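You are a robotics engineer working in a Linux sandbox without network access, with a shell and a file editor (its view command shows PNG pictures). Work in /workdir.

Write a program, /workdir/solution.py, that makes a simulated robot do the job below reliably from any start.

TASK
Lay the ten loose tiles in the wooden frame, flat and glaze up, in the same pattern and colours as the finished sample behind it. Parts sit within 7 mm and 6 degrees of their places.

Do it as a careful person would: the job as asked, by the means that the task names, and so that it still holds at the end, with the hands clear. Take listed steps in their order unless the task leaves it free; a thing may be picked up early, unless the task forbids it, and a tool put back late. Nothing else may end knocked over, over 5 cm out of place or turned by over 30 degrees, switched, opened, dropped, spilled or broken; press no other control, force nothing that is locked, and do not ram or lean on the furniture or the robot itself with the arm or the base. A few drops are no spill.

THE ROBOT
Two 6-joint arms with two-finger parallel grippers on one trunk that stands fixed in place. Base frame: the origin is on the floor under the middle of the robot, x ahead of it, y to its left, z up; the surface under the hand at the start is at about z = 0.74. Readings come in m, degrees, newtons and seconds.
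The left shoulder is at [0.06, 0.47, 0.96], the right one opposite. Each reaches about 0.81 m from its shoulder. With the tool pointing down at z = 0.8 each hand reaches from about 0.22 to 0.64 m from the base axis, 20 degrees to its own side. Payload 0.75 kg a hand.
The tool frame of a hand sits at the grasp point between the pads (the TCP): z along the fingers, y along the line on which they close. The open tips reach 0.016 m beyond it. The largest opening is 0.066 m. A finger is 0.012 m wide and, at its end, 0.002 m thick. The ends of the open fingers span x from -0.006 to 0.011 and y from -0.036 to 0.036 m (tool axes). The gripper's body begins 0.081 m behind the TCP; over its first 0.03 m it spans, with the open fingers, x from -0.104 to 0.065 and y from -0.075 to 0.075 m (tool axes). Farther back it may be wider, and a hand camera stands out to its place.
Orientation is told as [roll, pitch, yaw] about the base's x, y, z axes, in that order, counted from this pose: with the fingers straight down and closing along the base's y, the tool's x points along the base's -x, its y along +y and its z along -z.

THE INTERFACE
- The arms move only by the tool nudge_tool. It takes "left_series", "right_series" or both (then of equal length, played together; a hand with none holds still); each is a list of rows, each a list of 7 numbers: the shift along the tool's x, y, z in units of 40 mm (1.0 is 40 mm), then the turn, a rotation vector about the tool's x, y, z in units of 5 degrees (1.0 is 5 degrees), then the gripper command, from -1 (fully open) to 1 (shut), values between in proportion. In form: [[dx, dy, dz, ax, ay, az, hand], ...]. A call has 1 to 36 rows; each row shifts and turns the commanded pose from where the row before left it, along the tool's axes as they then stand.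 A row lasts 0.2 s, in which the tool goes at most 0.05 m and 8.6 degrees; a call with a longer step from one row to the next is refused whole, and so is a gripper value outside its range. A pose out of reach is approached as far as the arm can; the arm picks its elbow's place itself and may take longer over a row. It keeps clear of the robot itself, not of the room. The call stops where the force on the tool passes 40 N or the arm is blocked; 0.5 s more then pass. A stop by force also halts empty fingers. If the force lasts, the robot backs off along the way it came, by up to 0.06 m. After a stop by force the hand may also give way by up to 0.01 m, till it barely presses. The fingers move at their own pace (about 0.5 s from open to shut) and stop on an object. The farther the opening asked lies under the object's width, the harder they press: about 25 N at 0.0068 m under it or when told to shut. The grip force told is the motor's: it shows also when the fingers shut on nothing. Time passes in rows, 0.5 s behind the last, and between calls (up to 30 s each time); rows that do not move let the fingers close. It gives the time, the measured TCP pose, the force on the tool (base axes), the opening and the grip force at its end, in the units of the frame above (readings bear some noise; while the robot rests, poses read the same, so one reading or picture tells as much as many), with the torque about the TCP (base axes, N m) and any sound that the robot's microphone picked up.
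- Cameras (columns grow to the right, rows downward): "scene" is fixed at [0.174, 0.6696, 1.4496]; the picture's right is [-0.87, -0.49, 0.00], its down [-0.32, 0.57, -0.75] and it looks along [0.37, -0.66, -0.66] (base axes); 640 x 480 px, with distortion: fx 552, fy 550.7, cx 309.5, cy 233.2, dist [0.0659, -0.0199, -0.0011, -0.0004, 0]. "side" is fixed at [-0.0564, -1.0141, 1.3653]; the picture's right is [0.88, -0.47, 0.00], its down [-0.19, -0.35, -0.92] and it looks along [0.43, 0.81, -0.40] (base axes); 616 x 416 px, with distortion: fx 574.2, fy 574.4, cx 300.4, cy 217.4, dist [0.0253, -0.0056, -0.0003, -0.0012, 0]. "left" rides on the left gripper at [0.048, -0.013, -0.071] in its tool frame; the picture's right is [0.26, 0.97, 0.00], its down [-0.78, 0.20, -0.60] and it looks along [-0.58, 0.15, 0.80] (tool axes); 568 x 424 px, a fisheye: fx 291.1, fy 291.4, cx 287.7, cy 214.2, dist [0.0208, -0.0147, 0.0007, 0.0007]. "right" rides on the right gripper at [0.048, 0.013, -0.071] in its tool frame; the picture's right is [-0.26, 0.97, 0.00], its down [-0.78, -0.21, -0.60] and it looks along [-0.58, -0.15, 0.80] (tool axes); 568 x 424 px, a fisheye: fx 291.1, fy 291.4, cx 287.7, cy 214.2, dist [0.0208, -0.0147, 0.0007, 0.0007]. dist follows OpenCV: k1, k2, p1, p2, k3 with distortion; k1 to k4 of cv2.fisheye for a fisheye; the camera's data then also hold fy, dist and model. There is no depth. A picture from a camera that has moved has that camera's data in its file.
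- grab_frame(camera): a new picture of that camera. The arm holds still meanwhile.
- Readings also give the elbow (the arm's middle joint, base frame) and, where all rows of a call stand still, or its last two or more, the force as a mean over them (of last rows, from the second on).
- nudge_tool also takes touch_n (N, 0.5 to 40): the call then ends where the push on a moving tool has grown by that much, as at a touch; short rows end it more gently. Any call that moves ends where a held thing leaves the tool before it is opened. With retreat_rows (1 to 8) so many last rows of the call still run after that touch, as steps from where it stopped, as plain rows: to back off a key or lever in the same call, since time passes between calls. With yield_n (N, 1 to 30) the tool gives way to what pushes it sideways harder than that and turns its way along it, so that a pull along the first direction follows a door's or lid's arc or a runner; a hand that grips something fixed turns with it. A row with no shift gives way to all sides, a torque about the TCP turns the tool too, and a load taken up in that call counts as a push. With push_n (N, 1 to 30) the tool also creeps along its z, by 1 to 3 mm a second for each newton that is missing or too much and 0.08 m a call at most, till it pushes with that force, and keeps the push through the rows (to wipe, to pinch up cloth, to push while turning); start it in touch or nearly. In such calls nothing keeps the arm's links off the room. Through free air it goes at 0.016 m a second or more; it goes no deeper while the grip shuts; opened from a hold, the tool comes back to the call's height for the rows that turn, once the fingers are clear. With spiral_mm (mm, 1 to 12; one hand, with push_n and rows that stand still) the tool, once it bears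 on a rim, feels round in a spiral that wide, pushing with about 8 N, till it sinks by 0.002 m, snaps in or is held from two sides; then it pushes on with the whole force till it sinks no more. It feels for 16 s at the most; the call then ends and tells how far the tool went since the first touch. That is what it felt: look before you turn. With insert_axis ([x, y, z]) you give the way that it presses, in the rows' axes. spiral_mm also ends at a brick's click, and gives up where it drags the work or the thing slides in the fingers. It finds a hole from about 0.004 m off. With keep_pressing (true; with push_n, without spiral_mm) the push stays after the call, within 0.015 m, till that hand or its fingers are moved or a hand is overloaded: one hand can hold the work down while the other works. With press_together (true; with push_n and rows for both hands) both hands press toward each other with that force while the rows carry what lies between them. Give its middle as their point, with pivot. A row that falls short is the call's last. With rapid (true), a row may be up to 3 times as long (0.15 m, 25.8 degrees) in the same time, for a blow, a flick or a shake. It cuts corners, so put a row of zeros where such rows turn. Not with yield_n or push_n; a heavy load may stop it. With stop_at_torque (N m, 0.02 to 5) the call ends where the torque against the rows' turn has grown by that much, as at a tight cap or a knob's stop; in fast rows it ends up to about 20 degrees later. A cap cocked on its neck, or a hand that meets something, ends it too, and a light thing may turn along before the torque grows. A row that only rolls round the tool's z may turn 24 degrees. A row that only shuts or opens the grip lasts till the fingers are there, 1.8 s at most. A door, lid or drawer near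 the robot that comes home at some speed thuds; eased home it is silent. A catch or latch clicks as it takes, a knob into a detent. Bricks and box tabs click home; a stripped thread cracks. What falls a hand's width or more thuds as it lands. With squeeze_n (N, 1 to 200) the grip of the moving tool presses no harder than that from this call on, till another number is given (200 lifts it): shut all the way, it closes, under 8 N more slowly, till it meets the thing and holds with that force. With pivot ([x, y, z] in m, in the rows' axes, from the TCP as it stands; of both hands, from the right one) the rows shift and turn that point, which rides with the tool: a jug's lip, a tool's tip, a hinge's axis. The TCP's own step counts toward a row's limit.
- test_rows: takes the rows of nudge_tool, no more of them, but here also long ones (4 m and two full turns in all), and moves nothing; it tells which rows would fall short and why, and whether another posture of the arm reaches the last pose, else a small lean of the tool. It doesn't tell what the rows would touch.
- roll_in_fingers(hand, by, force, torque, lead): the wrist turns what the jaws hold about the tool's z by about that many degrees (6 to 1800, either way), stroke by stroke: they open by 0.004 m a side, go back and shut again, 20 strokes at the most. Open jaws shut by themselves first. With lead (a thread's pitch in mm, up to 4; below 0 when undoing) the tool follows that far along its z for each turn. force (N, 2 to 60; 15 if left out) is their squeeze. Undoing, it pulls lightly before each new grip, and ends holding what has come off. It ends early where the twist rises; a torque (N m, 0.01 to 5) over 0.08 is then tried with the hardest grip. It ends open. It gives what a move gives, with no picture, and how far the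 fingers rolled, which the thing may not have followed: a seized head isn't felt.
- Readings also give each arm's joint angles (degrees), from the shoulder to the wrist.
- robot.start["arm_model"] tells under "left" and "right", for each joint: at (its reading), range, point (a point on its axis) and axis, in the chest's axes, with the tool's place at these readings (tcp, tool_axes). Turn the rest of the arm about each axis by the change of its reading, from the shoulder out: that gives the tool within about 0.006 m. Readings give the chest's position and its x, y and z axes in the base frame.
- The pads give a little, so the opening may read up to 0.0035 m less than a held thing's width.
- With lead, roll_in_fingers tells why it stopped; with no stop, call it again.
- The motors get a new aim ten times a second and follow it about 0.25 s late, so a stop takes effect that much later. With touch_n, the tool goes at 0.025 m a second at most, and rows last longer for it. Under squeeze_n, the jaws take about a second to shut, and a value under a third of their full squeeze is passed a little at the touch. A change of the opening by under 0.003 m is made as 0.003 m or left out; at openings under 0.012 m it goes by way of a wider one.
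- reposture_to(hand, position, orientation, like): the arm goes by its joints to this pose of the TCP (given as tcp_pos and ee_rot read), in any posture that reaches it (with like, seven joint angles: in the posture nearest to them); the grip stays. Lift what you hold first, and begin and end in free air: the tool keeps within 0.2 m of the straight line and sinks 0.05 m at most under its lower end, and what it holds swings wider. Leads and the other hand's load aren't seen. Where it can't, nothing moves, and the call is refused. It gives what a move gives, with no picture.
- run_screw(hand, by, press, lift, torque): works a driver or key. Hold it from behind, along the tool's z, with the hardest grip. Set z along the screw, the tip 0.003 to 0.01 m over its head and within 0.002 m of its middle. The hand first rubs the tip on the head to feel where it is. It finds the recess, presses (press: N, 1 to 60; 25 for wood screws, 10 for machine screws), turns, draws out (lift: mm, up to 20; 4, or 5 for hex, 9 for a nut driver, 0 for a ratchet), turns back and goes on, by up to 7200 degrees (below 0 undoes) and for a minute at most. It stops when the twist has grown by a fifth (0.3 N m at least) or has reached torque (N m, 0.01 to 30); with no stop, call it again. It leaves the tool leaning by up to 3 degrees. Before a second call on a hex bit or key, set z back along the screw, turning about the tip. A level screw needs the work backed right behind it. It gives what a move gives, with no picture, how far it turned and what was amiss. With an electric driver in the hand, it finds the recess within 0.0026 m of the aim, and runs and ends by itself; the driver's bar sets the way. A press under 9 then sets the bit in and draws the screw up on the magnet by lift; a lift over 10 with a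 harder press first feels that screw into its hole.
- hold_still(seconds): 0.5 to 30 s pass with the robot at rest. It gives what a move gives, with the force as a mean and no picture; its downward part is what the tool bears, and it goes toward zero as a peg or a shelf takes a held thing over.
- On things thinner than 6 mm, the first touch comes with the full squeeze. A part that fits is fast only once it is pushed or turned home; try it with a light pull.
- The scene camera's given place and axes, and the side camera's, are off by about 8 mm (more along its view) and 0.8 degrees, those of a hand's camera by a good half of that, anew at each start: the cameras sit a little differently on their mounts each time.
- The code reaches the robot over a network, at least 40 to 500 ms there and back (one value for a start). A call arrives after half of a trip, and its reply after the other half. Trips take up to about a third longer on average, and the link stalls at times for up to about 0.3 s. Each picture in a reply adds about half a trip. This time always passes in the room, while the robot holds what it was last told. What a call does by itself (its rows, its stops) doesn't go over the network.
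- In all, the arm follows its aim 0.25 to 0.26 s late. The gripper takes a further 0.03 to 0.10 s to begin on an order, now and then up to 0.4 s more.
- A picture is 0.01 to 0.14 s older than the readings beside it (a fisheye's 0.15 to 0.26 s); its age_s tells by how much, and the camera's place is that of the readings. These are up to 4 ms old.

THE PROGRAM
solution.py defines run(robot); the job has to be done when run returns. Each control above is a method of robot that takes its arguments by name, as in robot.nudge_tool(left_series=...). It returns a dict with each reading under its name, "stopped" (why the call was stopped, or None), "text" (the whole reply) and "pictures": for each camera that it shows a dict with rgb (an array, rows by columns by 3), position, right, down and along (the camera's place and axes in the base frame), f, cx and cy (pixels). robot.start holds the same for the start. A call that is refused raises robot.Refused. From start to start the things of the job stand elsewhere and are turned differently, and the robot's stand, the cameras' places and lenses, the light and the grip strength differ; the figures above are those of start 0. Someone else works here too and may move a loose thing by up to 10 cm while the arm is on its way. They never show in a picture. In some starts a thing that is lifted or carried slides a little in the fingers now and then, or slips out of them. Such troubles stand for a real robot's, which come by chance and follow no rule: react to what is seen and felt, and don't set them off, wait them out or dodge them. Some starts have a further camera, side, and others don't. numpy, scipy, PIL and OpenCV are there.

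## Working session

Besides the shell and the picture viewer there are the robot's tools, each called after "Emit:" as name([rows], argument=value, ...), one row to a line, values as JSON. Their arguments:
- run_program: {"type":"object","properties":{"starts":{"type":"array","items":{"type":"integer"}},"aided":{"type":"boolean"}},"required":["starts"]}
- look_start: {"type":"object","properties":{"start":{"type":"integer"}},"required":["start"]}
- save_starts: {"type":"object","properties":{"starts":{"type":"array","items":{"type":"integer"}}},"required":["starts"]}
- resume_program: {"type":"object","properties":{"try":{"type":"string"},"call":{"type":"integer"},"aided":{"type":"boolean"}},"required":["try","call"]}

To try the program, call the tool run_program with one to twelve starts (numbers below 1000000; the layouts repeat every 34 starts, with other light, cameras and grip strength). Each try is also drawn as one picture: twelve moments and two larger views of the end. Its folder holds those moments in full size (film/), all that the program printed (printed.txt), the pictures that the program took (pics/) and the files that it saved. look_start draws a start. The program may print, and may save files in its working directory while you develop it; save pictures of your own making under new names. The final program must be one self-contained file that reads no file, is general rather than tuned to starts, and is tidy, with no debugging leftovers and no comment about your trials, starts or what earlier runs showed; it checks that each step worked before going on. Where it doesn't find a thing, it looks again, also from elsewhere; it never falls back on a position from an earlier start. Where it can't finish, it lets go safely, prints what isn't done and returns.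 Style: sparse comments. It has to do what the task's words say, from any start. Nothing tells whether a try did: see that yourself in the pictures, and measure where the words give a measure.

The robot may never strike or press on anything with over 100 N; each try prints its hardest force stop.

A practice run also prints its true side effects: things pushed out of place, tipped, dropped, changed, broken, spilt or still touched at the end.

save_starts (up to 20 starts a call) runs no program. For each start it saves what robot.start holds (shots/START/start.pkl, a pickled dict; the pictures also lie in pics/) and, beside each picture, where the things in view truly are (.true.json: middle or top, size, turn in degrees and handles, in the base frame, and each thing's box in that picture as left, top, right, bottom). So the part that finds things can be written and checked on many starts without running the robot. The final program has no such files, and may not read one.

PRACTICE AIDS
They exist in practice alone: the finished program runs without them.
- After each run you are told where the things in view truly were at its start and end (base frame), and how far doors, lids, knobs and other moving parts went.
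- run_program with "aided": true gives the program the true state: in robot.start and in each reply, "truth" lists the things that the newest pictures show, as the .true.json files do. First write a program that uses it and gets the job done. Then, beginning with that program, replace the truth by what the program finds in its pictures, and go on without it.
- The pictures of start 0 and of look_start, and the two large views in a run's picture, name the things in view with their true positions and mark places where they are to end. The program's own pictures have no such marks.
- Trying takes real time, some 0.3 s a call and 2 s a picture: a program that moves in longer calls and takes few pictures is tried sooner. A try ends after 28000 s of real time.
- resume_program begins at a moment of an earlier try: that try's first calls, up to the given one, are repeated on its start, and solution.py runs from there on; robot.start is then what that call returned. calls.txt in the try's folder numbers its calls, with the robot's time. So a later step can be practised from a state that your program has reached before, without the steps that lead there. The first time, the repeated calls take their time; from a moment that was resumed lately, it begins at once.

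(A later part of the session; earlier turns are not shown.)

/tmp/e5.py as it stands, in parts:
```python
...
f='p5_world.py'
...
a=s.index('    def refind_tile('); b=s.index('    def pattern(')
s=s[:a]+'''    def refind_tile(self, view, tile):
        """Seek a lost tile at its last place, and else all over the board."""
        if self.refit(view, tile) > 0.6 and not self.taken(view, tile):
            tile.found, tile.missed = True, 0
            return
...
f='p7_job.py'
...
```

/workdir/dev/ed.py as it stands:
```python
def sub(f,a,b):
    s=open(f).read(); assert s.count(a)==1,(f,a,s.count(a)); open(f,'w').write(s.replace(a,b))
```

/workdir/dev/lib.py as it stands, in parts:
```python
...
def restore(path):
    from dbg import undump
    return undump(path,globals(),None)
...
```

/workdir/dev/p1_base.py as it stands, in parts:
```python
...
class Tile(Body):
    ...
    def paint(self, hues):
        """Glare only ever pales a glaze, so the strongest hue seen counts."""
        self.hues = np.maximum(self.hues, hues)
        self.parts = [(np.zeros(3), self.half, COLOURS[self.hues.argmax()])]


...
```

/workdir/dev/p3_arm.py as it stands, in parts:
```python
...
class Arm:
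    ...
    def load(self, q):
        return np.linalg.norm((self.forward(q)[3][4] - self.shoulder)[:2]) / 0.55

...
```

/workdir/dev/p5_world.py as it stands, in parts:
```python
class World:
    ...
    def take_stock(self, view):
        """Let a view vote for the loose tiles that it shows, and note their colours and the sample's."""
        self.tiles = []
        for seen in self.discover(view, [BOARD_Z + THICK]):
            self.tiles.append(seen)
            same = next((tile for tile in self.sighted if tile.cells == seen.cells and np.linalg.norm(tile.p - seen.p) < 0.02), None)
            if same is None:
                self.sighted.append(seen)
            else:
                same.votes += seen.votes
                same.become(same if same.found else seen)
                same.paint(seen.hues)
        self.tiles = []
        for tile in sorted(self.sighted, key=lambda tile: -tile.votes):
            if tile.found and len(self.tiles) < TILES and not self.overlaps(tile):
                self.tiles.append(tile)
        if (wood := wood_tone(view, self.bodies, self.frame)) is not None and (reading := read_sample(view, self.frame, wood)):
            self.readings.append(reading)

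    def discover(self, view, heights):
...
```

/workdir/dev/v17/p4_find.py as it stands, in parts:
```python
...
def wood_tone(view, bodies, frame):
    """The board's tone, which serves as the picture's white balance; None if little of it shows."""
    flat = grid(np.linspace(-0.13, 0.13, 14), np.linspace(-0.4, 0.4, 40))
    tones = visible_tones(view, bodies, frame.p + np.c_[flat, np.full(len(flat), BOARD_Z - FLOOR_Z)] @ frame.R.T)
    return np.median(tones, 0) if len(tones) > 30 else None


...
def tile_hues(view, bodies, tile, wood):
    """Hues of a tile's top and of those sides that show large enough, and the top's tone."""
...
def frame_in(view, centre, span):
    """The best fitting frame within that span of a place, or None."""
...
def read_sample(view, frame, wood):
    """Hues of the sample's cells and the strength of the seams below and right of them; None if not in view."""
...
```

```bash
cd /workdir/dev && cat p7_job.py; cat sv.py; cat h1.py
```

```text
class Job:
    def __init__(self, robot):
        self.robot = robot
        self.arms = [Arm(robot, name) for name in ("left", "right")]
        self.cameras = [name for name in ("scene", "side") if name in robot.start["pictures"]]
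        self.arm = self.world = self.plan = self.held = self.hold = None
        self.stirred, self.inspected = [], False

    def picture(self, camera):
        return View(self.robot.grab_frame(camera=camera)["pictures"][camera])

    def glance(self, camera):
        """Look through a fixed camera."""
        view, world = self.picture(camera), self.world
        align(view, world.bodies, world.bodies, {view: full_root(0.014, DEG)}, ((30, 100), (6, 10), (3, 1)))
        return view if world.observe(view, full_root(0.003, 0.2 * DEG), []) else None

    def look(self, *watched, wide=False):
        """Look through the working hand's camera and bring the arm's model and the world up to date."""
        arm, world, tile = self.arm, self.world, self.held
        view = self.picture(arm.name)
        if tile and arm.gap < WIDTH - 0.01:
            self.let_slip()
            raise Upset("the tile slipped out")
        if wide:
            steady = [body for body in world.bodies if body is not tile]
            edges = align(view, steady, steady, {view: arm.sight(view)}, ((70, 300), (16, 30), (4, 1)))
            if edges and edges.fit.mean() > 0.3:
                arm.learn(edges.moved[view])
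        root, held = arm.sight(view), None
        if tile:
            p, R, _ = arm.pose()
            tile.p, tile.R, tile.carrier = p + R @ self.hold[0], R @ self.hold[1], view
            held = tile, world.refit_held(view, tile, p, R[:, 1])
        for other in self.stirred:
            world.refit(view, other)
        near = [body for body in world.bodies if any(np.linalg.norm(body.p - other.p) < 0.2 for other in self.stirred)]
        edges = world.observe(view, root, world.bodies if wide else [*watched, *near], held)
        self.stirred = []
        if edges:
            arm.learn(edges.moved[view], edges.narrow[view])
            if tile:
                (p, R, _), (eye, axes) = arm.pose(), arm.camera()
                Q = axes @ view.R.T
                self.hold = R.T @ (eye + Q @ (tile.p - view.p) - p), R.T @ Q @ tile.R
        else:
            arm.sight(view)
        world.review(view)
        for body in watched if arm.tip[2] > CARRY_Z - 0.015 else []:
            if body.shown < 3 or body.fit < 0.3:
                body.found = bool(world.refit(view, body) or world.refit(view, body, 0.015, 12 * DEG))
        if not all(body.found for body in (world.frame, *watched)):
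            raise Upset("something has moved")
        return view if edges else None

    def let_slip(self):
        tile, self.held = self.held, None
        tile.p, tile.found, tile.carrier = self.arm.tip * LEVEL + UP * FLOOR_Z, False, None

    def travel(self, tip, R, opening=None):
        """Rise, cross high enough over everything and come down to a pose."""
        arm, path = self.arm, None
        if arm.adrift:
            arm.anchor()
        boxes = self.world.boxes(self.held) if self.world else []
        points = hand_points(OPEN, 0.005)
        if self.held:
            points = np.vstack([points, self.hold[0] + self.held.corners @ self.hold[1].T])
        if opening is not None and arm.tip[2] < CARRY_Z - 0.012:
            self.rise()
        arm.grip = arm.grip if opening is None else opening
        for height in (CARRY_Z, 0.825, 0.86, 0.91):
            over = np.r_[tip[:2], max(tip[2], height)]
            if path and not arm.postures(over, R):
                break
            up = arm.line(arm.tip + UP * max(height - arm.tip[2], 0), 0.012)
            across = arm.route(over, R, up[-1])
            path = up + up[-1:] + across + (across[-1:] + arm.route(tip, R, across[-1], 0.015) if over[2] > tip[2] else [])
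            if min(clearance(p + points @ Q.T, boxes) for p, Q, _ in map(arm.pose, across)) > 0.009:
                break
        arm.follow(path)

    def rise(self, back=np.zeros(3)):
        """Back off and lift the hand straight up to carrying height."""
        arm = self.arm
        tip = arm.tip + back
        up = arm.line(tip) if back.any() else []
        arm.follow(up + [arm.approach(np.r_[tip[:2], z], arm.pose()[1], arm.q, [0, 1, 2])
                         for z in np.linspace(tip[2], max(CARRY_Z, tip[2]), 5)[1:]])

    def settle(self, point, R, offset=np.zeros(3), slack=0.001, free=True):
        """Bring a point that rides with the hand to a place: with the wrist if need be, then finely without it."""
        arm = self.arm
        p, Q, _ = arm.pose()
        twist = turn_of(R @ Q.T)
        if free and (abs(twist[2]) > DEG or np.linalg.norm(twist) > 2.5 * DEG or np.linalg.norm(point - Q @ offset - p) > 0.015):
            arm.follow(arm.route(point - R @ offset + UP * 0.004, R, arm.q, 0.01))
        for _ in range(2):
            p, Q, _ = arm.pose()
            if np.linalg.norm(point - Q @ offset - p) > slack:
                arm.follow(arm.line(point - Q @ offset), free)

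    def park(self):
        if self.arm:
            self.travel(np.array([0.25, 0.45 * self.arm.side, 0.98]), TOOL_DOWN, None if self.held else OPEN)
            self.arm = None

    def use(self, arm):
        if arm is not self.arm:
            self.park()
            self.arm = arm

    def visit(self, arm, spot, height, azimuth, lean):
        """Hold the open hand over a spot, or as near to it as the arm reaches."""
        self.use(arm)
        tip, R = np.r_[spot[:2], height], leaning(-arm.side * azimuth * DEG, lean * DEG)
        while arm.spare(tip, R) < 0.02:
            tip = tip + 0.01 * heading(bearing(arm.shoulder - tip))
        self.travel(tip, R, None if self.held else OPEN)

    def find_frame(self):
        """Find the frame through a fixed camera, or else through a hand's; all else is placed relative to it."""
        ahead = np.array([0.55, 0, 0])
        for self.arm in self.arms:
            self.park()
        for camera in self.cameras + self.arms:
            if camera in self.arms:
                self.visit(camera, ahead - [0.12, 0, 0], 0.95, 30, 20)
                view = self.picture(camera.name)
            else:
                view = self.picture(camera)
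            frame = frame_in(view, ahead, 0.3)
            if frame and frame.fit > 0.4:
                align(view, [frame], [frame], {view: full_root(0.008, 0.8 * DEG), frame: flat_root(0.03, 3 * DEG)}, ((4, 1), (3, 1)))
                self.world = World(frame)
                return self.world.take_stock(view)
        raise Stuck("the frame was not found")

    def calibrate(self, arm):
        """Learn an arm's errors from several views of the kit, and where its camera sees its fingers."""
        views = []
        for x, y, *stance in ((-0.09, 0.26, 0.92, 0, 0), (-0.07, 0.09, 0.88, 20, 30), (-0.06, 0.22, 0.84, 90, 35),
                              (-0.15, 0.2, 0.9, 30, 0), (-0.1, 0.3, 0.88, -30, 10)):
            self.visit(arm, self.world.frame.p + [x, y * arm.side, 0], *stance)
            if view := self.look(wide=True):
                self.world.take_stock(view)
                views.append(view)
            if len(views) > 2 and (tip := seen_tip(views, arm)) is not None:
                return arm.learn_tip(tip)
        raise Stuck("the %s hand could not be placed" % arm.name)

    def survey(self):
        """Calibrate both arms, find all tiles and read the sample."""
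        world = self.world
        for arm in self.arms:
            self.calibrate(arm)
        more = itertools.product(((0.9, -30, 10), (0.86, 50, 25), (0.95, 0, -10)), (0.34, 0.18), self.arms)
        for camera in [*self.cameras, *more]:
            if (reading := world.pattern()) and reading[1] == 0 and len(world.readings) > 1:
                break
            if camera in self.cameras:
                self.park()
                view = self.glance(camera)
            else:
                stance, y, arm = camera
                self.visit(arm, world.frame.p + [-0.06, y * arm.side, 0], *stance)
                view = self.look(wide=True)
            if view:
                world.take_stock(view)
        if not (reading := world.pattern()) or reading[1] > 1:
            raise Stuck("the tiles and the sample could not be matched")
        world.tiles = world.bodies[1:]
        self.plan = Planner(world, self.arms, reading[0])

    def search(self, lost):
        """Look for a lost thing round its last place, then from elsewhere."""
        world = self.world
        near, far = sorted(self.arms, key=lambda arm: np.linalg.norm(arm.shoulder - lost.p))
        near, far = (self.arm, self.arm) if self.held else (near, far)
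        looks = [(near, lost.p - [0.03, 0, 0], 0.9, 0, 5), (near, lost.p + [0, 0.05 * near.side, 0], 0.88, 70, 15),
                 (far, lost.p - [0.05, 0, 0], 0.92, 40, 20)]
        looks += [(arm, world.frame.p + [-0.08, y * arm.side, 0], 0.93, azimuth, 5)
                  for azimuth in (0, 45) for arm in (near, far) for y in (0.1, 0.3)]
        for stance in looks:
            self.visit(*stance)
            if lost is world.frame:
                view = self.picture(self.arm.name)
                self.arm.sight(view)
                world.refind_frame(view)
            elif view := self.look():
                world.refind_tile(view, lost)
            if lost.found:
                return
        raise Stuck("the frame was lost" if lost is world.frame else "a %s tile was lost" % lost.colour)

    def hover(self, arm, tile, tip, R, opening):
        """Go over the place of a grasp or push and check that the tile is still as planned for."""
        before = tile.place(tile.corners)
        self.use(arm)
        self.travel(np.r_[tip[:2], max(CARRY_Z, tip[2] + 0.025)], R, opening)
        self.look(tile)
        if np.abs(tile.place(tile.corners) - before).max() > 0.005:
            raise Upset("the tile lies otherwise than thought")

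    def pick(self, grasp):
        arm, tile = grasp.arm, grasp.tile
        self.hover(arm, tile, tile.place(grasp.point), tile.R @ grasp.axes, grasp.opening)
        tip, R = tile.place(grasp.point), tile.R @ grasp.axes
        self.settle(tip + UP * 0.011, R, slack=0.0015)
        self.stirred = [tile]
        for _ in range(3):
            self.settle(tip, R, slack=0.0012, free=False)
            self.look(tile)
            tip, miss = tile.place(grasp.point), tile.place(grasp.point) - arm.tip
            if np.linalg.norm(miss) > 0.009:
                raise Upset("the fingers are not round the tile")
            if abs(miss[2]) < 0.0015 and np.linalg.norm(miss) < 0.003:
                break
        arm.fingers(0)
        if not WIDTH - 0.005 < arm.gap < WIDTH + 0.004:
            self.stirred = [tile]
            arm.fingers(grasp.opening)
            raise Upset("the grasp failed")
        p, R, _ = arm.pose()
        self.held, self.hold = tile, (R.T @ (tile.p - p) * [1, 0, 1], R.T @ tile.R)
        tile.carrier = None
        self.rise()
        self.look()

    def release_height(self, landing):
        """How far over its landing a tile has to be let go for the opening fingers to clear everything."""
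        points = np.vstack([hand_points(WIDTH), hand_points(RELEASE)]) - self.hold[0]
        lifts = np.arange(0.002, 0.03, 0.0005)
        clear = clearance(landing.place + lifts[:, None, None] * UP + points @ landing.R.T, self.world.boxes(self.held)) > 0.0016
        return lifts[clear].min(initial=lifts[-1])

    def set_down(self, slot):
        arm, tile, plan = self.arm, self.held, self.plan

        def aim(before=None):
            places, yaws, costs, lined = plan.spots(slot)
            costs = costs + (60 * np.linalg.norm(places - before.place, axis=1) if before else 0)
            landing = plan.landing(arm, tile, self.hold, (places, yaws, costs, lined), arm.pose()[1], 0 if before else 0.0015)
            if landing.cost == np.inf:
                raise Stuck("there is no place to set a tile down")
            return landing

        def miss(landing):
            p, R, _ = arm.pose()
            offsets = self.hold[0] + tile.corners @ self.hold[1].T
            return np.abs((p + offsets @ R.T - landing.place - (offsets - self.hold[0]) @ landing.R.T)[:, :2]).max()

        landing = aim()
        self.travel((landing.place - landing.R @ self.hold[0]) * LEVEL + UP * CARRY_Z, landing.R)
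        self.look()
        landing = aim(landing)
        for hovering in (True, False):
            for _ in range(3):
                if miss(landing) > (0.03 if hovering else 0.004):
                    raise Upset("the tile is not over its place")
                lift = self.release_height(plan.snug(arm, slot, landing, self.hold))
                self.settle(landing.place + UP * (max(lift + 0.004, THICK + 0.0035) if hovering else lift),
                            landing.R, self.hold[0], 0.0008, hovering)
                self.look()
                landing = aim(landing)
                if miss(landing) < (0.0014 if hovering else 0.002):
                    break
        for _ in range(2):
            snug = plan.snug(arm, slot, landing, self.hold)
            if np.abs(snug.place - tile.p)[:2].max() > 0.001:
                self.settle(snug.place + UP * self.release_height(snug), snug.R, self.hold[0], 0.0008, False)
                self.look()
        p, R, _ = arm.pose()
        tile.p, tile.R = p + R @ self.hold[0], R @ self.hold[1]
        self.world.lay(tile)
        self.held, self.stirred = None, [tile]
        arm.fingers(RELEASE)
        self.rise()
        self.look(tile)

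    def push(self, push):
        arm, tile, frame = push.arm, push.tile, self.world.frame

        def start():
            depth = tile.half[2] - push.contact[2]
            return tile.place(push.contact - push.way * push.standoff) - nose(push.axes, depth, tile.R @ push.normal)

        self.hover(arm, tile, start(), push.axes, 0)
        self.settle(start() + UP * 0.01, push.axes, slack=0.0015)
        self.settle(start(), push.axes, free=False)
        self.look(tile)
        self.stirred = [tile]
        if arm.tip[2] > start()[2] + 0.003:
            raise Upset("the fingers did not get down beside the tile")
        way, touch = tile.R @ push.way, tile.place(push.contact)
        length = max((frame.place(push.end) - touch) @ way, 0)
        for stage in np.linspace(0, length, int(length / 0.012) + 2)[1:].tolist() + [length]:
            p, R, _ = arm.pose()
            goal = touch + way * stage - nose(R, tile.half[2] - push.contact[2], tile.R @ push.normal)
            if (goal - p) @ way > 0.001:
                arm.follow(arm.line(goal, 0.004), False)
            if (goal - arm.tip) @ way > 0.007:
                break
        tile.p = tile.p + way * LEVEL * max(stage - (goal - arm.tip) @ way, 0)
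        self.rise(-way * 0.003)
        self.look(tile)

    def recover(self):
        """Get the hand up and clear after an upset, and see how things stand."""
        arm = self.arm
        if self.held and arm.gap < WIDTH - 0.01:
            self.let_slip()
        self.rise()
        if self.plan and self.world.frame.found:
            self.look()

    def advance(self, slot):
        self.plan.arm, self.inspected = self.arm, False
        slot.tries += 1
        if slot.tries > 30:
            raise Stuck("%s would not go in" % slot)
        move = self.plan.next_move(slot)
        if isinstance(move, Push):
            self.push(move)
        elif move:
            self.pick(move)
        elif self.world.seated(slot, *LOOSE):
            slot.done = True
        else:
            slot.tries += 3
            slot.tile.found = False

    def inspect(self):
        """Look the finished work over with both hands."""
        world = self.world
        for arm in sorted(self.arms, key=lambda arm: arm is not self.arm):
            self.visit(arm, world.frame.p + [-0.04, 0.05 * arm.side, 0], 0.87, 45, 25)
            self.stirred = list(world.tiles)
            self.look()
        self.inspected = True

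    def open_slots(self):
        for slot in self.plan.slots:
            bounds = LIMIT if slot.tries > 20 else LOOSE if slot.done or slot.tries > 5 else TIGHT
            slot.done = self.world.seated(slot, *bounds) and slot.tile is not self.held
        return [slot for slot in self.plan.slots if not slot.done]

    def step(self):
        """Do the next thing; False once all tiles have been seen in their places."""
        world = self.world
        if not self.plan:
            self.survey() if world else self.find_frame()
            return True
        slots = self.open_slots()
        lost = [body for body in (world.frame, *world.tiles) if not body.found]
        if lost and (lost[0] is world.frame or not self.held):
            self.search(lost[0])
        elif self.held:
            self.set_down(next(slot for slot in slots if slot.tile is self.held))
        elif slots:
            self.advance(min(slots, key=lambda slot: np.abs(world.frame.local(slot.tile.p)).max() > FRAME_OUT + 0.01))
        elif not self.inspected:
            self.inspect()
        else:
            return False
        return True

    def work(self, step, tries):
        """Repeat a step until it says that it is through, recovering from upsets."""
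        upset = False
        for _ in range(tries):
            try:
                if upset and self.arm:
                    self.recover()
                upset = False
                if not step():
                    return
            except (Upset, self.robot.Refused):
                upset = True
        raise Stuck("too many steps went wrong")

    def withdraw(self):
        """Set down anything held where the hand is and take the hand away."""
        if self.held:
            arm = self.arm
            middle = arm.tip + arm.pose()[1] @ self.hold[0]
            drop = self.world.support(self.held) - 0.003
            arm.follow(arm.line(arm.tip - UP * np.clip(drop, 0, middle[2] - BOARD_Z)), False)
            arm.fingers(RELEASE)
            self.held = None
        self.park()


def run(robot):
    job = Job(robot)
    try:
        job.work(job.step, 250)
        print("All tiles are laid.")
    except Stuck as trouble:
        left = [str(slot) for slot in job.open_slots()] if job.plan else ["all tiles"]
        print("Stopped, as %s. Not laid: %s." % (trouble, "; ".join(left) or "none"))
    try:
        job.work(job.withdraw, 4)
    except Stuck:
        print("The hand could not be taken away.")
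"""replay surveys: sv.py RUNGLOB..."""
from rp import *
def sv(run):
    d='/workdir/runs/%s/'%run; ps=sorted(int(f[-7:-4]) for f in glob.glob(d+'p[0-9]*.pkl'))
    job=None; out=[]; t0=time.process_time()
    for n in ps:
        pic,T,fr=pickle.load(open(d+'p%03d.pkl'%n,'rb')); v=View(pic)
        if job is None:
            frame=frame_in(v,np.array([.55,0,0]),0.3); align(v,[frame],[frame],{v:full_root(0.008,0.8*DEG),frame:flat_root(0.03,3*DEG)},((4,1),(3,1)))
            job=restore(d+'l%03d.pkl'%ps[1])[0]; W=job.world=World(frame)
        elif os.path.exists(d+'l%03d.pkl'%n):
            j,w,k=restore(d+'l%03d.pkl'%n)
            if j.plan: break
            job.arm=a=job.arms[j.arms.index(j.arm)]; a.q=j.arm.q; a.doubt=a.doubt+np.diag(a.PLAY**2); job.picture=lambda c:v
            v=job.look(wide=True)
        else: job.picture=lambda c:v; v=job.glance('x')
        if v: W.take_stock(v)
        r=W.pattern(); out.append('%d/%d:%d%s'%(len(W.tiles),len(W.sighted),len(W.readings),'' if not r else '=%d'%r[1]))
    ok=r and sorted((s.spots[0].tolist(),s.cells,s.colour[0]) for s in r[0])==[([0,0],1,'y'),([0,1],2,'w'),([0,2],1,'b'),([0,3],1,'y'),([1,0],2,'w'),([1,2],2,'g'),([2,1],2,'g'),([2,3],2,'w'),([3,0],2,'g'),([3,2],1,'b')]
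    hm=min(np.sort(t.hues)[-1]-np.sort(t.hues)[-2] for t in W.tiles)
    return '%s %s %s hue %.2f minvote %.2f false %s cpu %.0f'%(run,'ok' if ok else 'BAD',' '.join(out),hm,min(t.votes for t in W.tiles),[round(float(t.votes),2) for t in W.sighted if t not in W.tiles],time.process_time()-t0)
if __name__=='__main__':
    runs=[r.split('/')[-1] for g in sys.argv[1:] for r in sorted(glob.glob('/workdir/runs/'+g)) if r.split('/')[-1]!='016_start12']
    with mp.Pool(2) as P:
        for l in P.imap(sv,runs): print(l)
import sys, time, traceback, pickle
sys.path.insert(0, '/workdir/dev')
from dbg import Rec, overlay, dump, undump
RESUME, CUT = None, 9999
_run = run
def run(robot):
    robot = Rec(robot); L = robot.log; S = {'n': 0, 'job': None}
    def name(t): return 'frame' if isinstance(t, Frame) else '%s%d' % (t.colour[0].upper(), t.cells) + ('#%d' % S['job'].world.tiles.index(t) if t in S['job'].world.tiles else '')
    def loc(t):
        w = S['job'].world
        s = '%s(%.1f,%.1f,%.1f y%.1f t%.1f%s fit%.2f/%d)' % (name(t), *(w.frame.local(t.p) * 1e3), (t.yaw - w.frame.yaw) / DEG, t.tilt / DEG, '' if t.flat else ' PROP', t.fit, t.shown)
        if not t.found: s += 'LOST'
        T = robot.truth or []
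        fr = [x for x in T if x['name'] == 'wooden frame']
        if fr: S['fr'] = fr[0]
        c = [x for x in T if x['name'] == ('oblong tile' if getattr(t, 'cells', 0) == 2 else 'square tile')]
        if c and 'fr' in S and t is not w.frame:
            F = Frame(S['fr']['centre'], wrap(S['fr']['yaw'] * DEG, np.pi / 2))
            x = min(c, key=lambda x: np.linalg.norm(F.local(np.array(x['centre'])) - w.frame.local(t.p)))
            d = (F.local(np.array(x['centre'])) - w.frame.local(t.p)) * 1e3
            s += ' true+(%.1f,%.1f,%.1f y%.1f t%.0f)' % (*d, wrap(x['yaw'] * DEG - F.yaw - t.yaw + w.frame.yaw, t.period) / DEG, x['tilt'])
        return s
    def wrapm(cls, k, before=None, after=None):
        f = getattr(cls, k)
        def g(self, *a, **kw):
            if before: before(self, *a, **kw)
            r = None
            try:
                r = f(self, *a, **kw); return r
            finally:
                if after: after(self, r, *a, **kw)
        setattr(cls, k, g)
    wrapm(Job, '__init__', after=lambda j, r, *a: S.update(job=j))
    def obs(w, e, view, *a, **k):
        S['n'] += 1; S['e'] = e
        overlay(view, e, 'v%03d.jpg' % robot.n)
    wrapm(World, 'observe', after=obs)
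    def looked(j, r, *watched, **k):
        e = S.get('e')
        L('  look', j.arm.name[0], 'fit %.2f' % e.fit.mean() if e else 'NOFIT', 'tip', np.round(j.world.frame.local(j.arm.tip) * 1e3, 1), *[loc(t) for t in ([j.held] if j.held else []) + list(watched)])
    def prelook(j, *w, **k): dump((j, w, k), 'l%03d.pkl' % (robot.n + 1), globals())
    def pic(j, v, c):
        with open('p%03d.pkl' % robot.n, 'wb') as f: pickle.dump((robot.last['pictures'][c], robot.truth, S.get('fr')), f)
    wrapm(Job, 'picture', after=pic)
    wrapm(Job, 'look', before=prelook, after=looked)
    mf = open('moves.txt', 'w')
    def pre(a, path, free=True): S['q0'] = a.q
    def post(a, r, path, free=True):
        r2 = lambda v: np.round(v, 2).tolist()
        print(robot.n, a.name[0], int(free), 'dq', r2((path[-1] - S['q0']) / DEG), 'miss', r2((a.q - path[-1]) / DEG), 'lag', r2((a.q - a.command) / DEG), 'mm', r2((a.tip - a.pose(path[-1])[0]) * 1e3), 'q5 %.0f' % (a.q[4] / DEG), file=mf, flush=True)
    wrapm(Arm, 'follow', before=pre, after=post)
    def mv(j, m):
        R = m.axes if isinstance(m, Push) else m.tile.R @ m.axes
        L('PUSH' if isinstance(m, Push) else 'PICK', m.arm.name, loc(m.tile), 'az%d lean%d' % (bearing(R[:, 2]) / DEG, np.arccos(-R[2, 2]) / DEG), 'cost', m.cost,
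          *(['dir%d len%.1f' % (bearing(m.tile.R @ m.way) / DEG, np.linalg.norm(j.world.frame.place(m.end) - m.tile.place(m.contact)) * 1e3), 'at', m.contact * 1e3] if isinstance(m, Push) else ['pt', m.point * 1e3, 'open', m.opening * 1e3]))
    wrapm(Job, 'pick', before=mv); wrapm(Job, 'push', before=mv)
    wrapm(Job, 'set_down', before=lambda j, s: L('SET', str(s), 'slot', s.middle * 1e3, 'hold', j.hold[0] * 1e3, 'gap', j.arm.gap * 1e3), after=lambda j, r, s: L('  misfit', np.array(j.world.misfit(s)) * [1e3, 1 / DEG]))
    wrapm(Job, 'release_height', after=lambda j, r, l: L('  landing', np.round(j.world.frame.local(l.place) * 1e3, 1), 'lift', r * 1e3, 'cost', l.cost))
    wrapm(Job, 'search', before=lambda j, t: L('SEARCH', loc(t)), after=lambda j, r, t: L('  ->', loc(t)))
    wrapm(Job, 'recover', before=lambda j: L('RECOVER'))
    wrapm(Job, 'inspect', after=lambda j, r: L('INSPECTED', *['\n   %s %s' % (np.round(np.array(j.world.misfit(s)) * [1e3, 1 / DEG], 1), loc(s.tile)) for s in j.plan.slots]))
    def surveyed(j, r):
        L('SURVEY', 'frame', j.world.frame.p * 1e3, j.world.frame.yaw / DEG, 'readings', len(j.world.readings), *['\n   ' + loc(t) + str(np.round(t.hues, 2)) for t in j.world.tiles])
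        for a in j.arms: L(a.name, 'err', a.error[:6] / DEG, a.error[6:9] * 1e3, a.error[9:12] / DEG, a.error[12:] * 1e3)
        if j.plan: L(*['\n   %s <- %s' % (s, name(s.tile)) for s in j.plan.slots])
    wrapm(Job, 'survey', after=surveyed)
    wrapm(World, 'take_stock', after=lambda w, r, v: L('  stock', len(w.bodies) - 1, 'of', len(w.sighted), 'readings', len(w.readings)))
    def snap(j, slot): dump((j, slot), 's%03d.pkl' % robot.n, globals())
    wrapm(Job, 'advance', before=snap)
    Upset.__init__ = lambda s, *a: (Exception.__init__(s, *a), L('UPSET', *a))[0]
    Stuck.__init__ = lambda s, *a: (Exception.__init__(s, *a), L('STUCK', *a))[0]
    t0 = time.process_time()
    if RESUME:
        old = undump('/workdir/runs/%s/s%03d.pkl' % RESUME[:2], globals(), robot)[0]; robot.n = RESUME[1]
        def init(j, r): j.__dict__.update(old.__dict__); S['job'] = j
        Job.__init__ = init
    def cut(j, s):
        if robot.n > CUT: raise Stuck('cut')
    wrapm(Job, 'advance', before=cut)
    try:
        _run(robot)
    except Exception:
        L(traceback.format_exc()); print(traceback.format_exc()[-600:])
    L('END cpu', time.process_time() - t0)
    print('calls', robot.n, 'clock', robot.clock)
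```

```bash
cd /workdir/dev && grep -n "def study" -A22 v17/p5_world.py; cat rp.py | head -60; cat b.sh; ls /workdir/runs | tail -30; df -h /workdir | tail -1
```

```text
141:    def study(self, view):
142-        """Note the colours of the tiles and of the sample."""
143-        wood = wood_tone(view, self.bodies, self.frame)
144-        if wood is not None:
145-            for tile in self.bodies[1:]:
146-                if tile.fit > 0.45:
147-                    tile.paint(tile_hues(view, self.bodies, tile, wood)[0])
148-            reading = read_sample(view, self.frame, wood)
149-            self.readings += [reading] if reading else []
150-
151-    def discover(self, view, heights, stock):
152-        """Match the unknown tiles that show with their tops at these heights to lost ones, or add them up to this stock."""
153-        wood = wood_tone(view, self.bodies, self.frame)
154-        if wood is None:
155-            return
156-        options = []
157-        for height in heights:
158-            for score, p, yaw, cells in tile_spots(view, self.board.p, BOARD_HALF[1] + 0.06, height):
159-                tile = Tile(p - UP * THICK / 2, yaw, "white", cells)
160-                if not self.on_board(p, 0.02) or self.taken(view, tile):
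161-                    continue
162-                hues, top = tile_hues(view, self.bodies + [tile], tile, wood)
163-                tile.paint(hues)
"""replay looks: rp.py TAG MODE RUNGLOB ; MODE held|all"""
import os; os.environ['OMP_NUM_THREADS']=os.environ['OPENBLAS_NUM_THREADS']='1'
from fm import *
cv2.setNumThreads(1)
import multiprocessing as mp
def terr(w,t,T,fr):
    c=[x for x in T if x['name']==('oblong tile' if t.cells==2 else 'square tile')]
    if not c or not fr: return None
    F=Frame(fr['centre'],wrap(fr['yaw']*DEG,np.pi/2))
    x=min(c,key=lambda x:np.linalg.norm(F.local(np.array(x['centre']))-w.frame.local(t.p)))
    d=(F.local(np.array(x['centre']))-w.frame.local(t.p))*1e3
    return np.r_[d,wrap(x['yaw']*DEG-F.yaw-t.yaw+w.frame.yaw,t.period)/DEG,x['tilt']-t.tilt/DEG]
def one(run):
    out=[]; hold=None
    for f in sorted(glob.glob('/workdir/runs/%s/l[0-9]*.pkl'%run)):
        n=int(f[-7:-4])
        if not os.path.exists(f.replace('/l','/p')): continue
        j=restore(f)[0]
        if not j.held: hold=None
        if MODE=='held' and not j.held or not j.plan: continue
        j,w,k,pic,T,fr=get(run,n)
        j.picture=lambda c:View(pic); j.world.frame.parts=Frame(np.zeros(3),0).parts
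        if j.held and hold is not None and hold[0]==j.world.tiles.index(j.held): j.hold=hold[1]
        if os.environ.get('PERT') and j.held:
            if hold is None: pass
            else: j.hold=restore(f)[0].hold
            g=np.random.default_rng(n); Q=turn([0,g.normal()*5*DEG,0]); ax=j.hold[1][:,0] if abs(j.hold[1][1,0])<0.7 else j.hold[1][:,1]
            j.hold=Q@(j.hold[0]+ax*g.normal()*0.005+j.hold[1][:,2]*g.normal()*0.0015),Q@j.hold[1]
        t0=time.process_time(); up=''
        try: j.look(*w,**k)
        except Upset as e: up=str(e)
        if j.held: hold=j.world.tiles.index(j.held),j.hold
        for t in ([j.held] if j.held else list(w)):
            e=terr(j.world,t,T,fr)
            out.append(dict(run=run,n=n,held=t is j.held,e=e,fit=t.fit,shown=t.shown,loc=j.world.frame.local(t.p),up=up,cpu=time.process_time()-t0,col=t.colour,cells=t.cells,missed=[b.missed for b in [j.world.frame]+j.world.tiles]))
    return out
if __name__=='__main__':
    TAG,MODE=sys.argv[1:3]
    runs=[r.split('/')[-1] for g in sys.argv[3:] for r in sorted(glob.glob('/workdir/runs/'+g)) if r.split('/')[-1]!='016_start12']
    with mp.Pool(2) as P: R=sum(P.map(one,runs,1),[])
    pickle.dump(R,open('rp_%s.pkl'%TAG,'wb'))
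    for held in(True,False):
        S=[r for r in R if r['held']==held and r['e'] is not None and np.abs(r['loc'][:2]).max()<0.12 and not r['up']]
        if not S: continue
        E=np.array([r['e'] for r in S]); d=np.linalg.norm(E[:,:2],axis=1)
        print('held' if held else 'lying',len(S),'rms',np.sqrt((np.clip(E,-8,8)**2).mean(0)),'xy pct50/90/99',np.percentile(d,(50,90,99)),'>2.5:',(d>2.5).sum(),'tilt>3:',(abs(E[:,4])>3).sum(),'fit %.2f'%np.mean([r['fit'] for r in S]),'cpu %.2f'%np.mean([r['cpu'] for r in S]))
    print('upsets',[(r['run'][4:],r['n']) for r in R if r['up']],'missed',sum(max(r['missed'])>0 for r in R),'frame missed',sum(r['missed'][0]>0 for r in R))
#!/bin/bash
/workdir/dev/build.sh p1_base.py p2_vision.py p3_arm.py p4_find.py p5_world.py p6_plan.py p7_job.py "$@"; python3 -m py_compile /workdir/solution.py
016_start11
016_start12
016_start13
016_start2
016_start24
016_start3
016_start4
016_start6
016_start7
016_start8
016_start9
017_start12
017_start15
017_start16
017_start17
017_start18
017_start19
017_start20
017_start21
017_start22
017_start23
017_start25
017_start26
018_start27
018_start28
019_start25
020_start29
020_start30
020_start31
020_start32
/dev/vda        252G  7.3G   74G   9% /
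```

```bash
cd /workdir/dev && cat > /tmp/e.py <<'E'
from ed import sub
sub('p5_world.py','''        if (wood := wood_tone(view, self.bodies, self.frame)) is not None and (reading := read_sample(view, self.frame, wood)):
            self.readings.append(reading)
''','''        if (wood := wood_tone(view, self.bodies, self.frame)) is not None:
            for tile in self.tiles:
                if tile.fit > 0.45:
                    tile.paint(tile_hues(view, self.bodies, tile, wood)[0])
            if reading := read_sample(view, self.frame, wood):
                self.readings.append(reading)
''')
sub('sv.py','''            frame=frame_in(v,np.array([.55,0,0]),0.3); align''','''            frame=frame_in(v,np.array([.55,0,0]),0.3)
            if not frame or frame.fit<=0.4: out.append('noframe(%s)'%(frame and frame.fit)); continue
            align''')
sub('sv.py',"job=restore(d+'l%03d.pkl'%ps[1])[0]","job=restore(sorted(glob.glob(d+'l[0-9]*.pkl'))[0])[0]")
E
PYTHONPATH=. python3 /tmp/e.py && ./b.sh && time python3 sv.py '016_start*' '017_start*' '018_start*' '020_start*'
```

```text
016_start10 ok 10/10:1=3 10/11:1=0 10/11:2=0 10/12:2=0 10/12:2=0 10/12:3=0 10/12:3=0 hue 0.21 minvote 1.45 false [0.5, 0.56] cpu 8
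016_start11 ok 10/10:1=0 10/10:1=0 10/10:2=0 10/11:2=0 10/11:2=0 10/11:3=0 10/11:3=0 hue 0.27 minvote 0.69 false [0.5] cpu 8
016_start13 ok 9/9:1 10/10:1=0 10/10:2=0 10/10:2=0 10/10:2=0 10/10:3=0 10/10:3=0 hue 0.22 minvote 0.79 false [] cpu 8
016_start2 ok 10/10:1=0 10/10:1=0 10/10:2=0 10/10:2=0 10/10:2=0 10/10:3=0 10/10:3=0 hue 0.25 minvote 1.47 false [] cpu 7
016_start24 ok 9/9:1 9/9:1 9/9:2 10/10:2=0 10/10:2=0 10/10:3=0 10/10:3=0 hue 0.27 minvote 0.89 false [] cpu 8
016_start3 ok 10/10:1=0 10/10:1=0 10/10:2=0 10/11:2=0 10/11:2=0 10/11:3=0 10/12:3=0 hue 0.26 minvote 0.82 false [0.54, 0.42] cpu 7
016_start4 ok 9/9:1 9/9:1 9/9:2 9/9:2 10/10:2=0 10/10:3=0 10/10:3=0 10/10:4=0 10/10:4=0 hue 0.21 minvote 1.43 false [] cpu 8
016_start6 ok 9/9:1 9/9:1 9/9:2 9/9:2 10/10:2=0 10/10:3=0 10/10:3=0 10/10:4=0 10/10:5=0 10/10:5=0 10/10:5=0 10/10:5=0 10/10:5=0 10/10:6=0 10/10:7=0 hue 0.23 minvote 2.12 false [] cpu 15
016_start7 ok 10/10:0 10/10:0 10/10:1=1 10/10:1=1 10/10:1=1 10/10:2=1 10/10:2=1 10/10:2=1 10/10:3=1 10/10:3=1 10/10:3=1 10/10:3=1 10/10:3=0 10/10:4=0 10/10:5=0 hue 0.27 minvote 2.20 false [] cpu 14
016_start8 ok 10/10:1=0 10/10:1=0 10/10:2=0 10/10:2=0 10/10:2=0 10/10:3=0 10/10:3=0 hue 0.28 minvote 1.01 false [] cpu 7
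016_start9 ok 8/8:1 8/9:1 8/9:2 9/10:2 9/10:2 9/10:3 9/10:3 9/10:4 9/10:5 9/10:5 9/10:5 9/10:5 9/10:5 9/10:6 10/11:7=0 hue 0.28 minvote 0.28 false [0.33] cpu 13
017_start12 ok 9/9:1 10/10:1=0 10/10:2=0 10/10:2=0 10/10:2=0 10/10:3=0 10/10:3=0 hue 0.26 minvote 1.31 false [] cpu 7
017_start15 ok 10/10:0 10/11:0 10/11:1=1 10/11:1=1 10/11:1=0 10/11:2=0 10/11:2=0 hue 0.25 minvote 1.39 false [0.32] cpu 7
017_start16 ok 10/10:1=0 10/10:1=0 10/10:2=0 10/10:2=0 10/10:2=0 10/10:3=0 10/10:3=0 hue 0.22 minvote 1.66 false [] cpu 7
017_start17 ok 8/8:1 8/8:1 9/9:2 10/11:2=0 10/11:2=0 10/11:3=0 10/12:3=0 hue 0.28 minvote 1.14 false [0.44, 0.38] cpu 7
017_start18 ok 10/10:1=0 10/10:1=0 10/10:2=0 10/11:2=0 10/11:2=0 10/11:3=0 10/11:3=0 hue 0.23 minvote 1.45 false [0.48] cpu 7
017_start19 ok 9/9:1 10/10:1=0 10/10:2=0 10/11:2=0 10/11:2=0 10/11:3=0 10/11:3=0 hue 0.27 minvote 0.71 false [0.51] cpu 6
017_start20 ok 10/10:1=0 10/10:1=0 10/10:2=0 10/10:2=0 10/10:2=0 10/10:3=0 10/10:3=0 hue 0.27 minvote 1.51 false [] cpu 7
017_start21 ok 8/8:1 9/9:1 10/10:2=2 10/10:2=2 10/10:2=2 10/10:3=2 10/10:3=2 10/10:4=2 10/10:5=2 10/10:5=0 hue 0.24 minvote 0.83 false [] cpu 9
017_start22 ok 10/10:1=0 10/10:1=0 10/10:2=0 10/10:2=0 10/10:2=0 10/10:3=0 10/10:3=0 hue 0.23 minvote 0.85 false [] cpu 7
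017_start23 ok 10/10:1=0 10/10:1=0 10/10:2=0 10/11:2=0 10/11:2=0 10/11:3=0 10/11:3=0 hue 0.20 minvote 1.80 false [0.56] cpu 7
017_start25 ok 7/7:1 7/7:1 8/8:2 10/11:2=1 10/11:2=0 10/11:3=0 10/11:3=0 10/11:4=0 hue 0.27 minvote 1.63 false [0.57] cpu 7
017_start26 ok 8/8:1 9/9:1 10/10:2=0 10/10:2=0 10/10:2=0 10/10:3=0 10/11:3=0 hue 0.17 minvote 1.42 false [0.46] cpu 6
018_start27 ok 9/9:1 10/10:1=0 10/10:2=0 10/11:2=0 10/11:2=0 10/11:3=0 10/12:3=0 hue 0.29 minvote 0.77 false [0.36, 0.47] cpu 6
018_start28 ok 9/9:1 10/10:1=0 10/10:2=0 10/11:2=0 10/11:2=0 10/11:3=0 10/11:3=0 hue 0.26 minvote 0.72 false [0.45] cpu 7
020_start29 ok 10/10:1=0 10/10:1=0 10/10:2=0 10/11:2=0 10/11:2=0 10/11:3=0 10/12:3=0 hue 0.26 minvote 1.48 false [0.29, 0.48] cpu 7
020_start30 ok noframe(None) 5/5:0 9/9:0 9/10:1 10/11:1=2 10/11:1=2 10/11:2=0 10/11:2=0 10/11:3=0 10/11:3=0 10/11:3=0 10/11:3=0 10/11:3=0 10/11:3=0 10/11:4=0 10/11:5=0 10/11:6=0 10/11:7=0 10/11:7=0 10/11:7=0 10/11:7=0 10/11:7=0 hue 0.18 minvote 4.15 false [0.34] cpu 18
020_start31 ok 8/8:1 8/8:1 8/8:2 9/9:2 10/10:2=0 10/10:3=0 10/10:3=0 hue 0.23 minvote 0.77 false [] cpu 6
020_start32 ok 9/9:1 10/10:1=0 10/10:2=0 10/11:2=0 10/11:2=0 10/11:3=0 10/11:3=0 hue 0.25 minvote 1.53 false [0.38] cpu 6
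real	2m1.251s
user	3m46.826s
sys	0m10.305s
```

```bash
cd /workdir/runs/020_start30 && ls | head -30; head -30 log.txt | cut -c1-200; cat /workdir/dev/fm.py /workdir/dev/lib.py | head -60
```

```text
calls.txt
film
film.png
l008.pkl
l010.pkl
l012.pkl
l015.pkl
l017.pkl
l019.pkl
l024.pkl
l027.pkl
l030.pkl
l033.pkl
l036.pkl
l039.pkl
l042.pkl
l045.pkl
l048.pkl
l051.pkl
l054.pkl
l057.pkl
log.txt
moves.txt
p005.pkl
p006.pkl
p008.pkl
p010.pkl
p012.pkl
p015.pkl
p017.pkl
[8 15s]   look l fit 0.73 tip [-91.5, 270.7, 163.0]
[8 15s]   stock 9 readings 0
[10 19s]   look l fit 0.79 tip [-74.2, 94.6, 110.7]
[10 19s]   stock 9 readings 1
[12 25s]   look l fit 0.82 tip [-59.1, 222.5, 73.1]
[12 25s]   stock 10 readings 1
[15 34s]   look r fit 0.77 tip [-86.8, -252.7, 155.6]
[15 34s]   stock 10 readings 1
[17 38s]   look r fit 0.81 tip [-73.0, -88.8, 109.5]
[17 38s]   stock 10 readings 2
[19 44s]   look r fit 0.82 tip [-58.6, -224.8, 78.3]
[19 44s]   stock 10 readings 2
[21 49s]   stock 10 readings 3
[22 49s]   stock 10 readings 3
[24 54s]   look l fit 0.76 tip [-62.7, 345.0, 136.9]
[24 54s]   stock 10 readings 3
[27 62s]   look r fit 0.74 tip [-62.0, -341.9, 135.7]
[27 62s]   stock 10 readings 3
[30 71s]   look l fit 0.70 tip [-57.6, 180.8, 132.4]
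[30 71s]   stock 10 readings 3
[33 81s]   look r fit 0.81 tip [-61.6, -182.6, 137.0]
[33 81s]   stock 10 readings 3
[36 90s]   look l fit 0.80 tip [-58.5, 341.0, 97.9]
[36 90s]   stock 10 readings 4
[39 98s]   look r fit 0.76 tip [-63.0, -337.8, 94.5]
[39 98s]   stock 10 readings 5
[42 108s]   look l fit 0.79 tip [-59.6, 177.1, 95.9]
[42 108s]   stock 10 readings 6
[45 118s]   look r fit 0.72 tip [-63.2, -181.1, 93.7]
[45 118s]   stock 10 readings 7
from lib import *
import glob
def get(run,n):
    d='/workdir/runs/%s/'%run
    j,w,k=restore(d+'l%03d.pkl'%n); pic,T,fr=pickle.load(open(d+'p%03d.pkl'%n,'rb'))
    return j,w,k,pic,T,fr
if __name__=='__main__':
    ims=[]
    for run,n in [('016_start13',47),('016_start2',300),('016_start11',None),('016_start6',None),('016_start3',None),('016_start9',None)]:
        if n is None:
            want={'016_start11':0,'016_start6':0.066,'016_start3':0.058,'016_start9':0}[run]
            for f in sorted(glob.glob('/workdir/runs/%s/l[0-9]*.pkl'%run))[30:]:
                j=restore(f)[0]
                if abs(j.arm.gap-want)<0.001: n=int(f[-7:-4]); break
        j,w,k,pic,T,fr=get(run,n); v=View(pic); a=j.arm; a.sight(v); p,R,_=a.pose()
        im=(255*(v.rgb/255)**0.5).astype(np.uint8).copy()
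        for px in v.pixels(p+hand_points(round(a.gap,3))@R.T): cv2.circle(im,tuple(px.astype(int)),1,(255,0,0),-1)
        cs,_=cv2.findContours(v.hidden.astype(np.uint8),cv2.RETR_LIST,cv2.CHAIN_APPROX_NONE); cv2.drawContours(im,cs,-1,(0,255,255),1)
        cv2.putText(im,'%s %d %s %.0f'%(run,n,a.name,a.gap*1e3),(5,415),0,0.6,(0,255,0),2)
        ims.append(cv2.resize(im,(568,424)))
    cv2.imwrite('/workdir/view/a.png',np.vstack([np.hstack(ims[k:k+2]) for k in range(0,6,2)])[:,:,::-1])
import pickle,json,time,os,sys
for f in('p1_base.py','p2_vision.py','p3_arm.py','p4_find.py','p5_world.py','p6_plan.py','p7_job.py'):
    if os.path.exists('/workdir/dev/'+f): exec(compile(open('/workdir/dev/'+f).read(),f,'exec'))
from dbg import overlay
np.set_printoptions(precision=2,suppress=True,linewidth=200)
COLS=['green','blue','white','white','green','white','green','yellow','blue','yellow']
def load(s): return pickle.load(open('/workdir/shots/%d/start.pkl'%s,'rb'))
def true_world(s):
    best=None
    for c in('scene','side','left','right'):
        f='/workdir/shots/%d/pics/000_%s.true.json'%(s,c)
        if not os.path.exists(f): continue
        T=json.load(open(f))['things']; t=[x for x in T if x['name'] in('oblong tile','square tile')]; fr=[x for x in T if x['name']=='wooden frame']
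        if len(t)==10 and fr: return [Tile(x['centre'],x['yaw']*DEG,c,1+(x['size'][0]>0.07)) for x,c in zip(t,COLS)],Frame(fr[0]['centre'],0)
    return None
def restore(path):
    from dbg import undump
    return undump(path,globals(),None)
def restore_old(path):
    d=pickle.load(open(path,'rb')); s=int(path.split('_start')[1].split('/')[0])
    st=load(s if os.path.exists('/workdir/shots/%d'%s) else 0)
    class Rb: start=st
    job=Job(Rb); fr=Frame(d['frame']['p'],0); fr.R=d['frame']['R']; w=job.world=World(Frame(d['board']['p']-[0.01,0,0],bearing(d['board']['R'][:,0]))); w.frame=fr
    for t in d['tiles']:
        T=Tile(t['p'],0,t['colour'],t['cells']); T.R,T.flat,T.found=t['R'],t['flat'],t['found']; T.carrier=fr if T.flat and w.level(T.p)==FLOOR_Z else None; w.tiles.append(T)
    for a in job.arms:
        a.error,a.q=d['arms'][a.name]['error'],d['arms'][a.name]['q']; a.command=a.q; a.aim=a.forward(a.q)[:2]
        if a.name==d['arm']: job.arm=a
    pl=job.plan=Planner.__new__(Planner); pl.world,pl.arms,pl.arm,pl.rng,pl.slots=w,job.arms,job.arm,np.random.default_rng(0),[]
    for x in d['slots']:
        S=Slot(x['cells'],x['colour']); S.tile,S.done,S.tries,S.widened=w.tiles[x['tile']],x['done'],x['tries'],x['widened']; pl.slots.append(S)
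    return job,pl.slots[d['slot']]
```

```bash
cd /workdir/dev && cat > /tmp/v.py <<'E'
from fm import *
ims=[]
for run,n in [('020_start30',5),('016_start9',None),('017_start21',None),('016_start7',None)]:
    d='/workdir/runs/%s/'%run
    if n is None: n=sorted(int(f[-7:-4]) for f in glob.glob(d+'p[0-9]*.pkl'))[0]
    pic=pickle.load(open(d+'p%03d.pkl'%n,'rb'))[0]
    im=cv2.resize(np.asarray(pic['rgb']),(640,480)); cv2.putText(im,run,(5,470),0,0.6,(0,255,0),2); ims.append(im)
cv2.imwrite('/workdir/view/a.png',np.vstack([np.hstack(ims[k:k+2]) for k in (0,2)])[:,:,::-1])
E
PYTHONPATH=. python3 /tmp/v.py
```

```text
Traceback (most recent call last):
  File "/tmp/v.py", line 1, in <module>
    from fm import *
  File "/workdir/dev/fm.py", line 1, in <module>
    from lib import *
  File "/workdir/dev/lib.py", line 3, in <module>
    if os.path.exists('/workdir/dev/'+f): exec(compile(open('/workdir/dev/'+f).read(),f,'exec'))
                                          ~~~~^^^^^^^^^^^^^^^^^^^^^^^^^^^^^^^^^^^^^^^^^^^^^^^^^^
  File "p1_base.py", line 5, in <module>
    import cv2
ModuleNotFoundError: No module named 'cv2'
```

View /workdir/view/a.png

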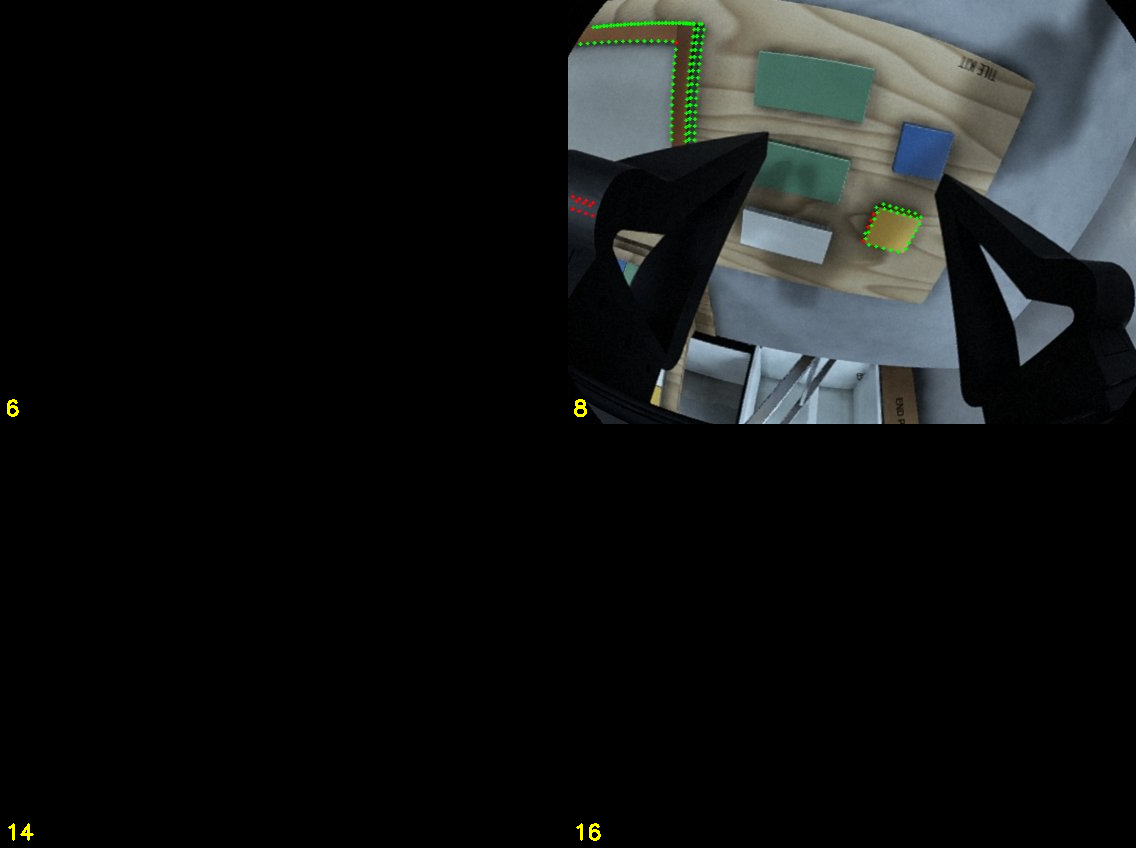

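```bash
cd /workdir/dev && cp /tmp/v.py tmp_v.py && python3 tmp_v.py
```

```text
(no output)
```

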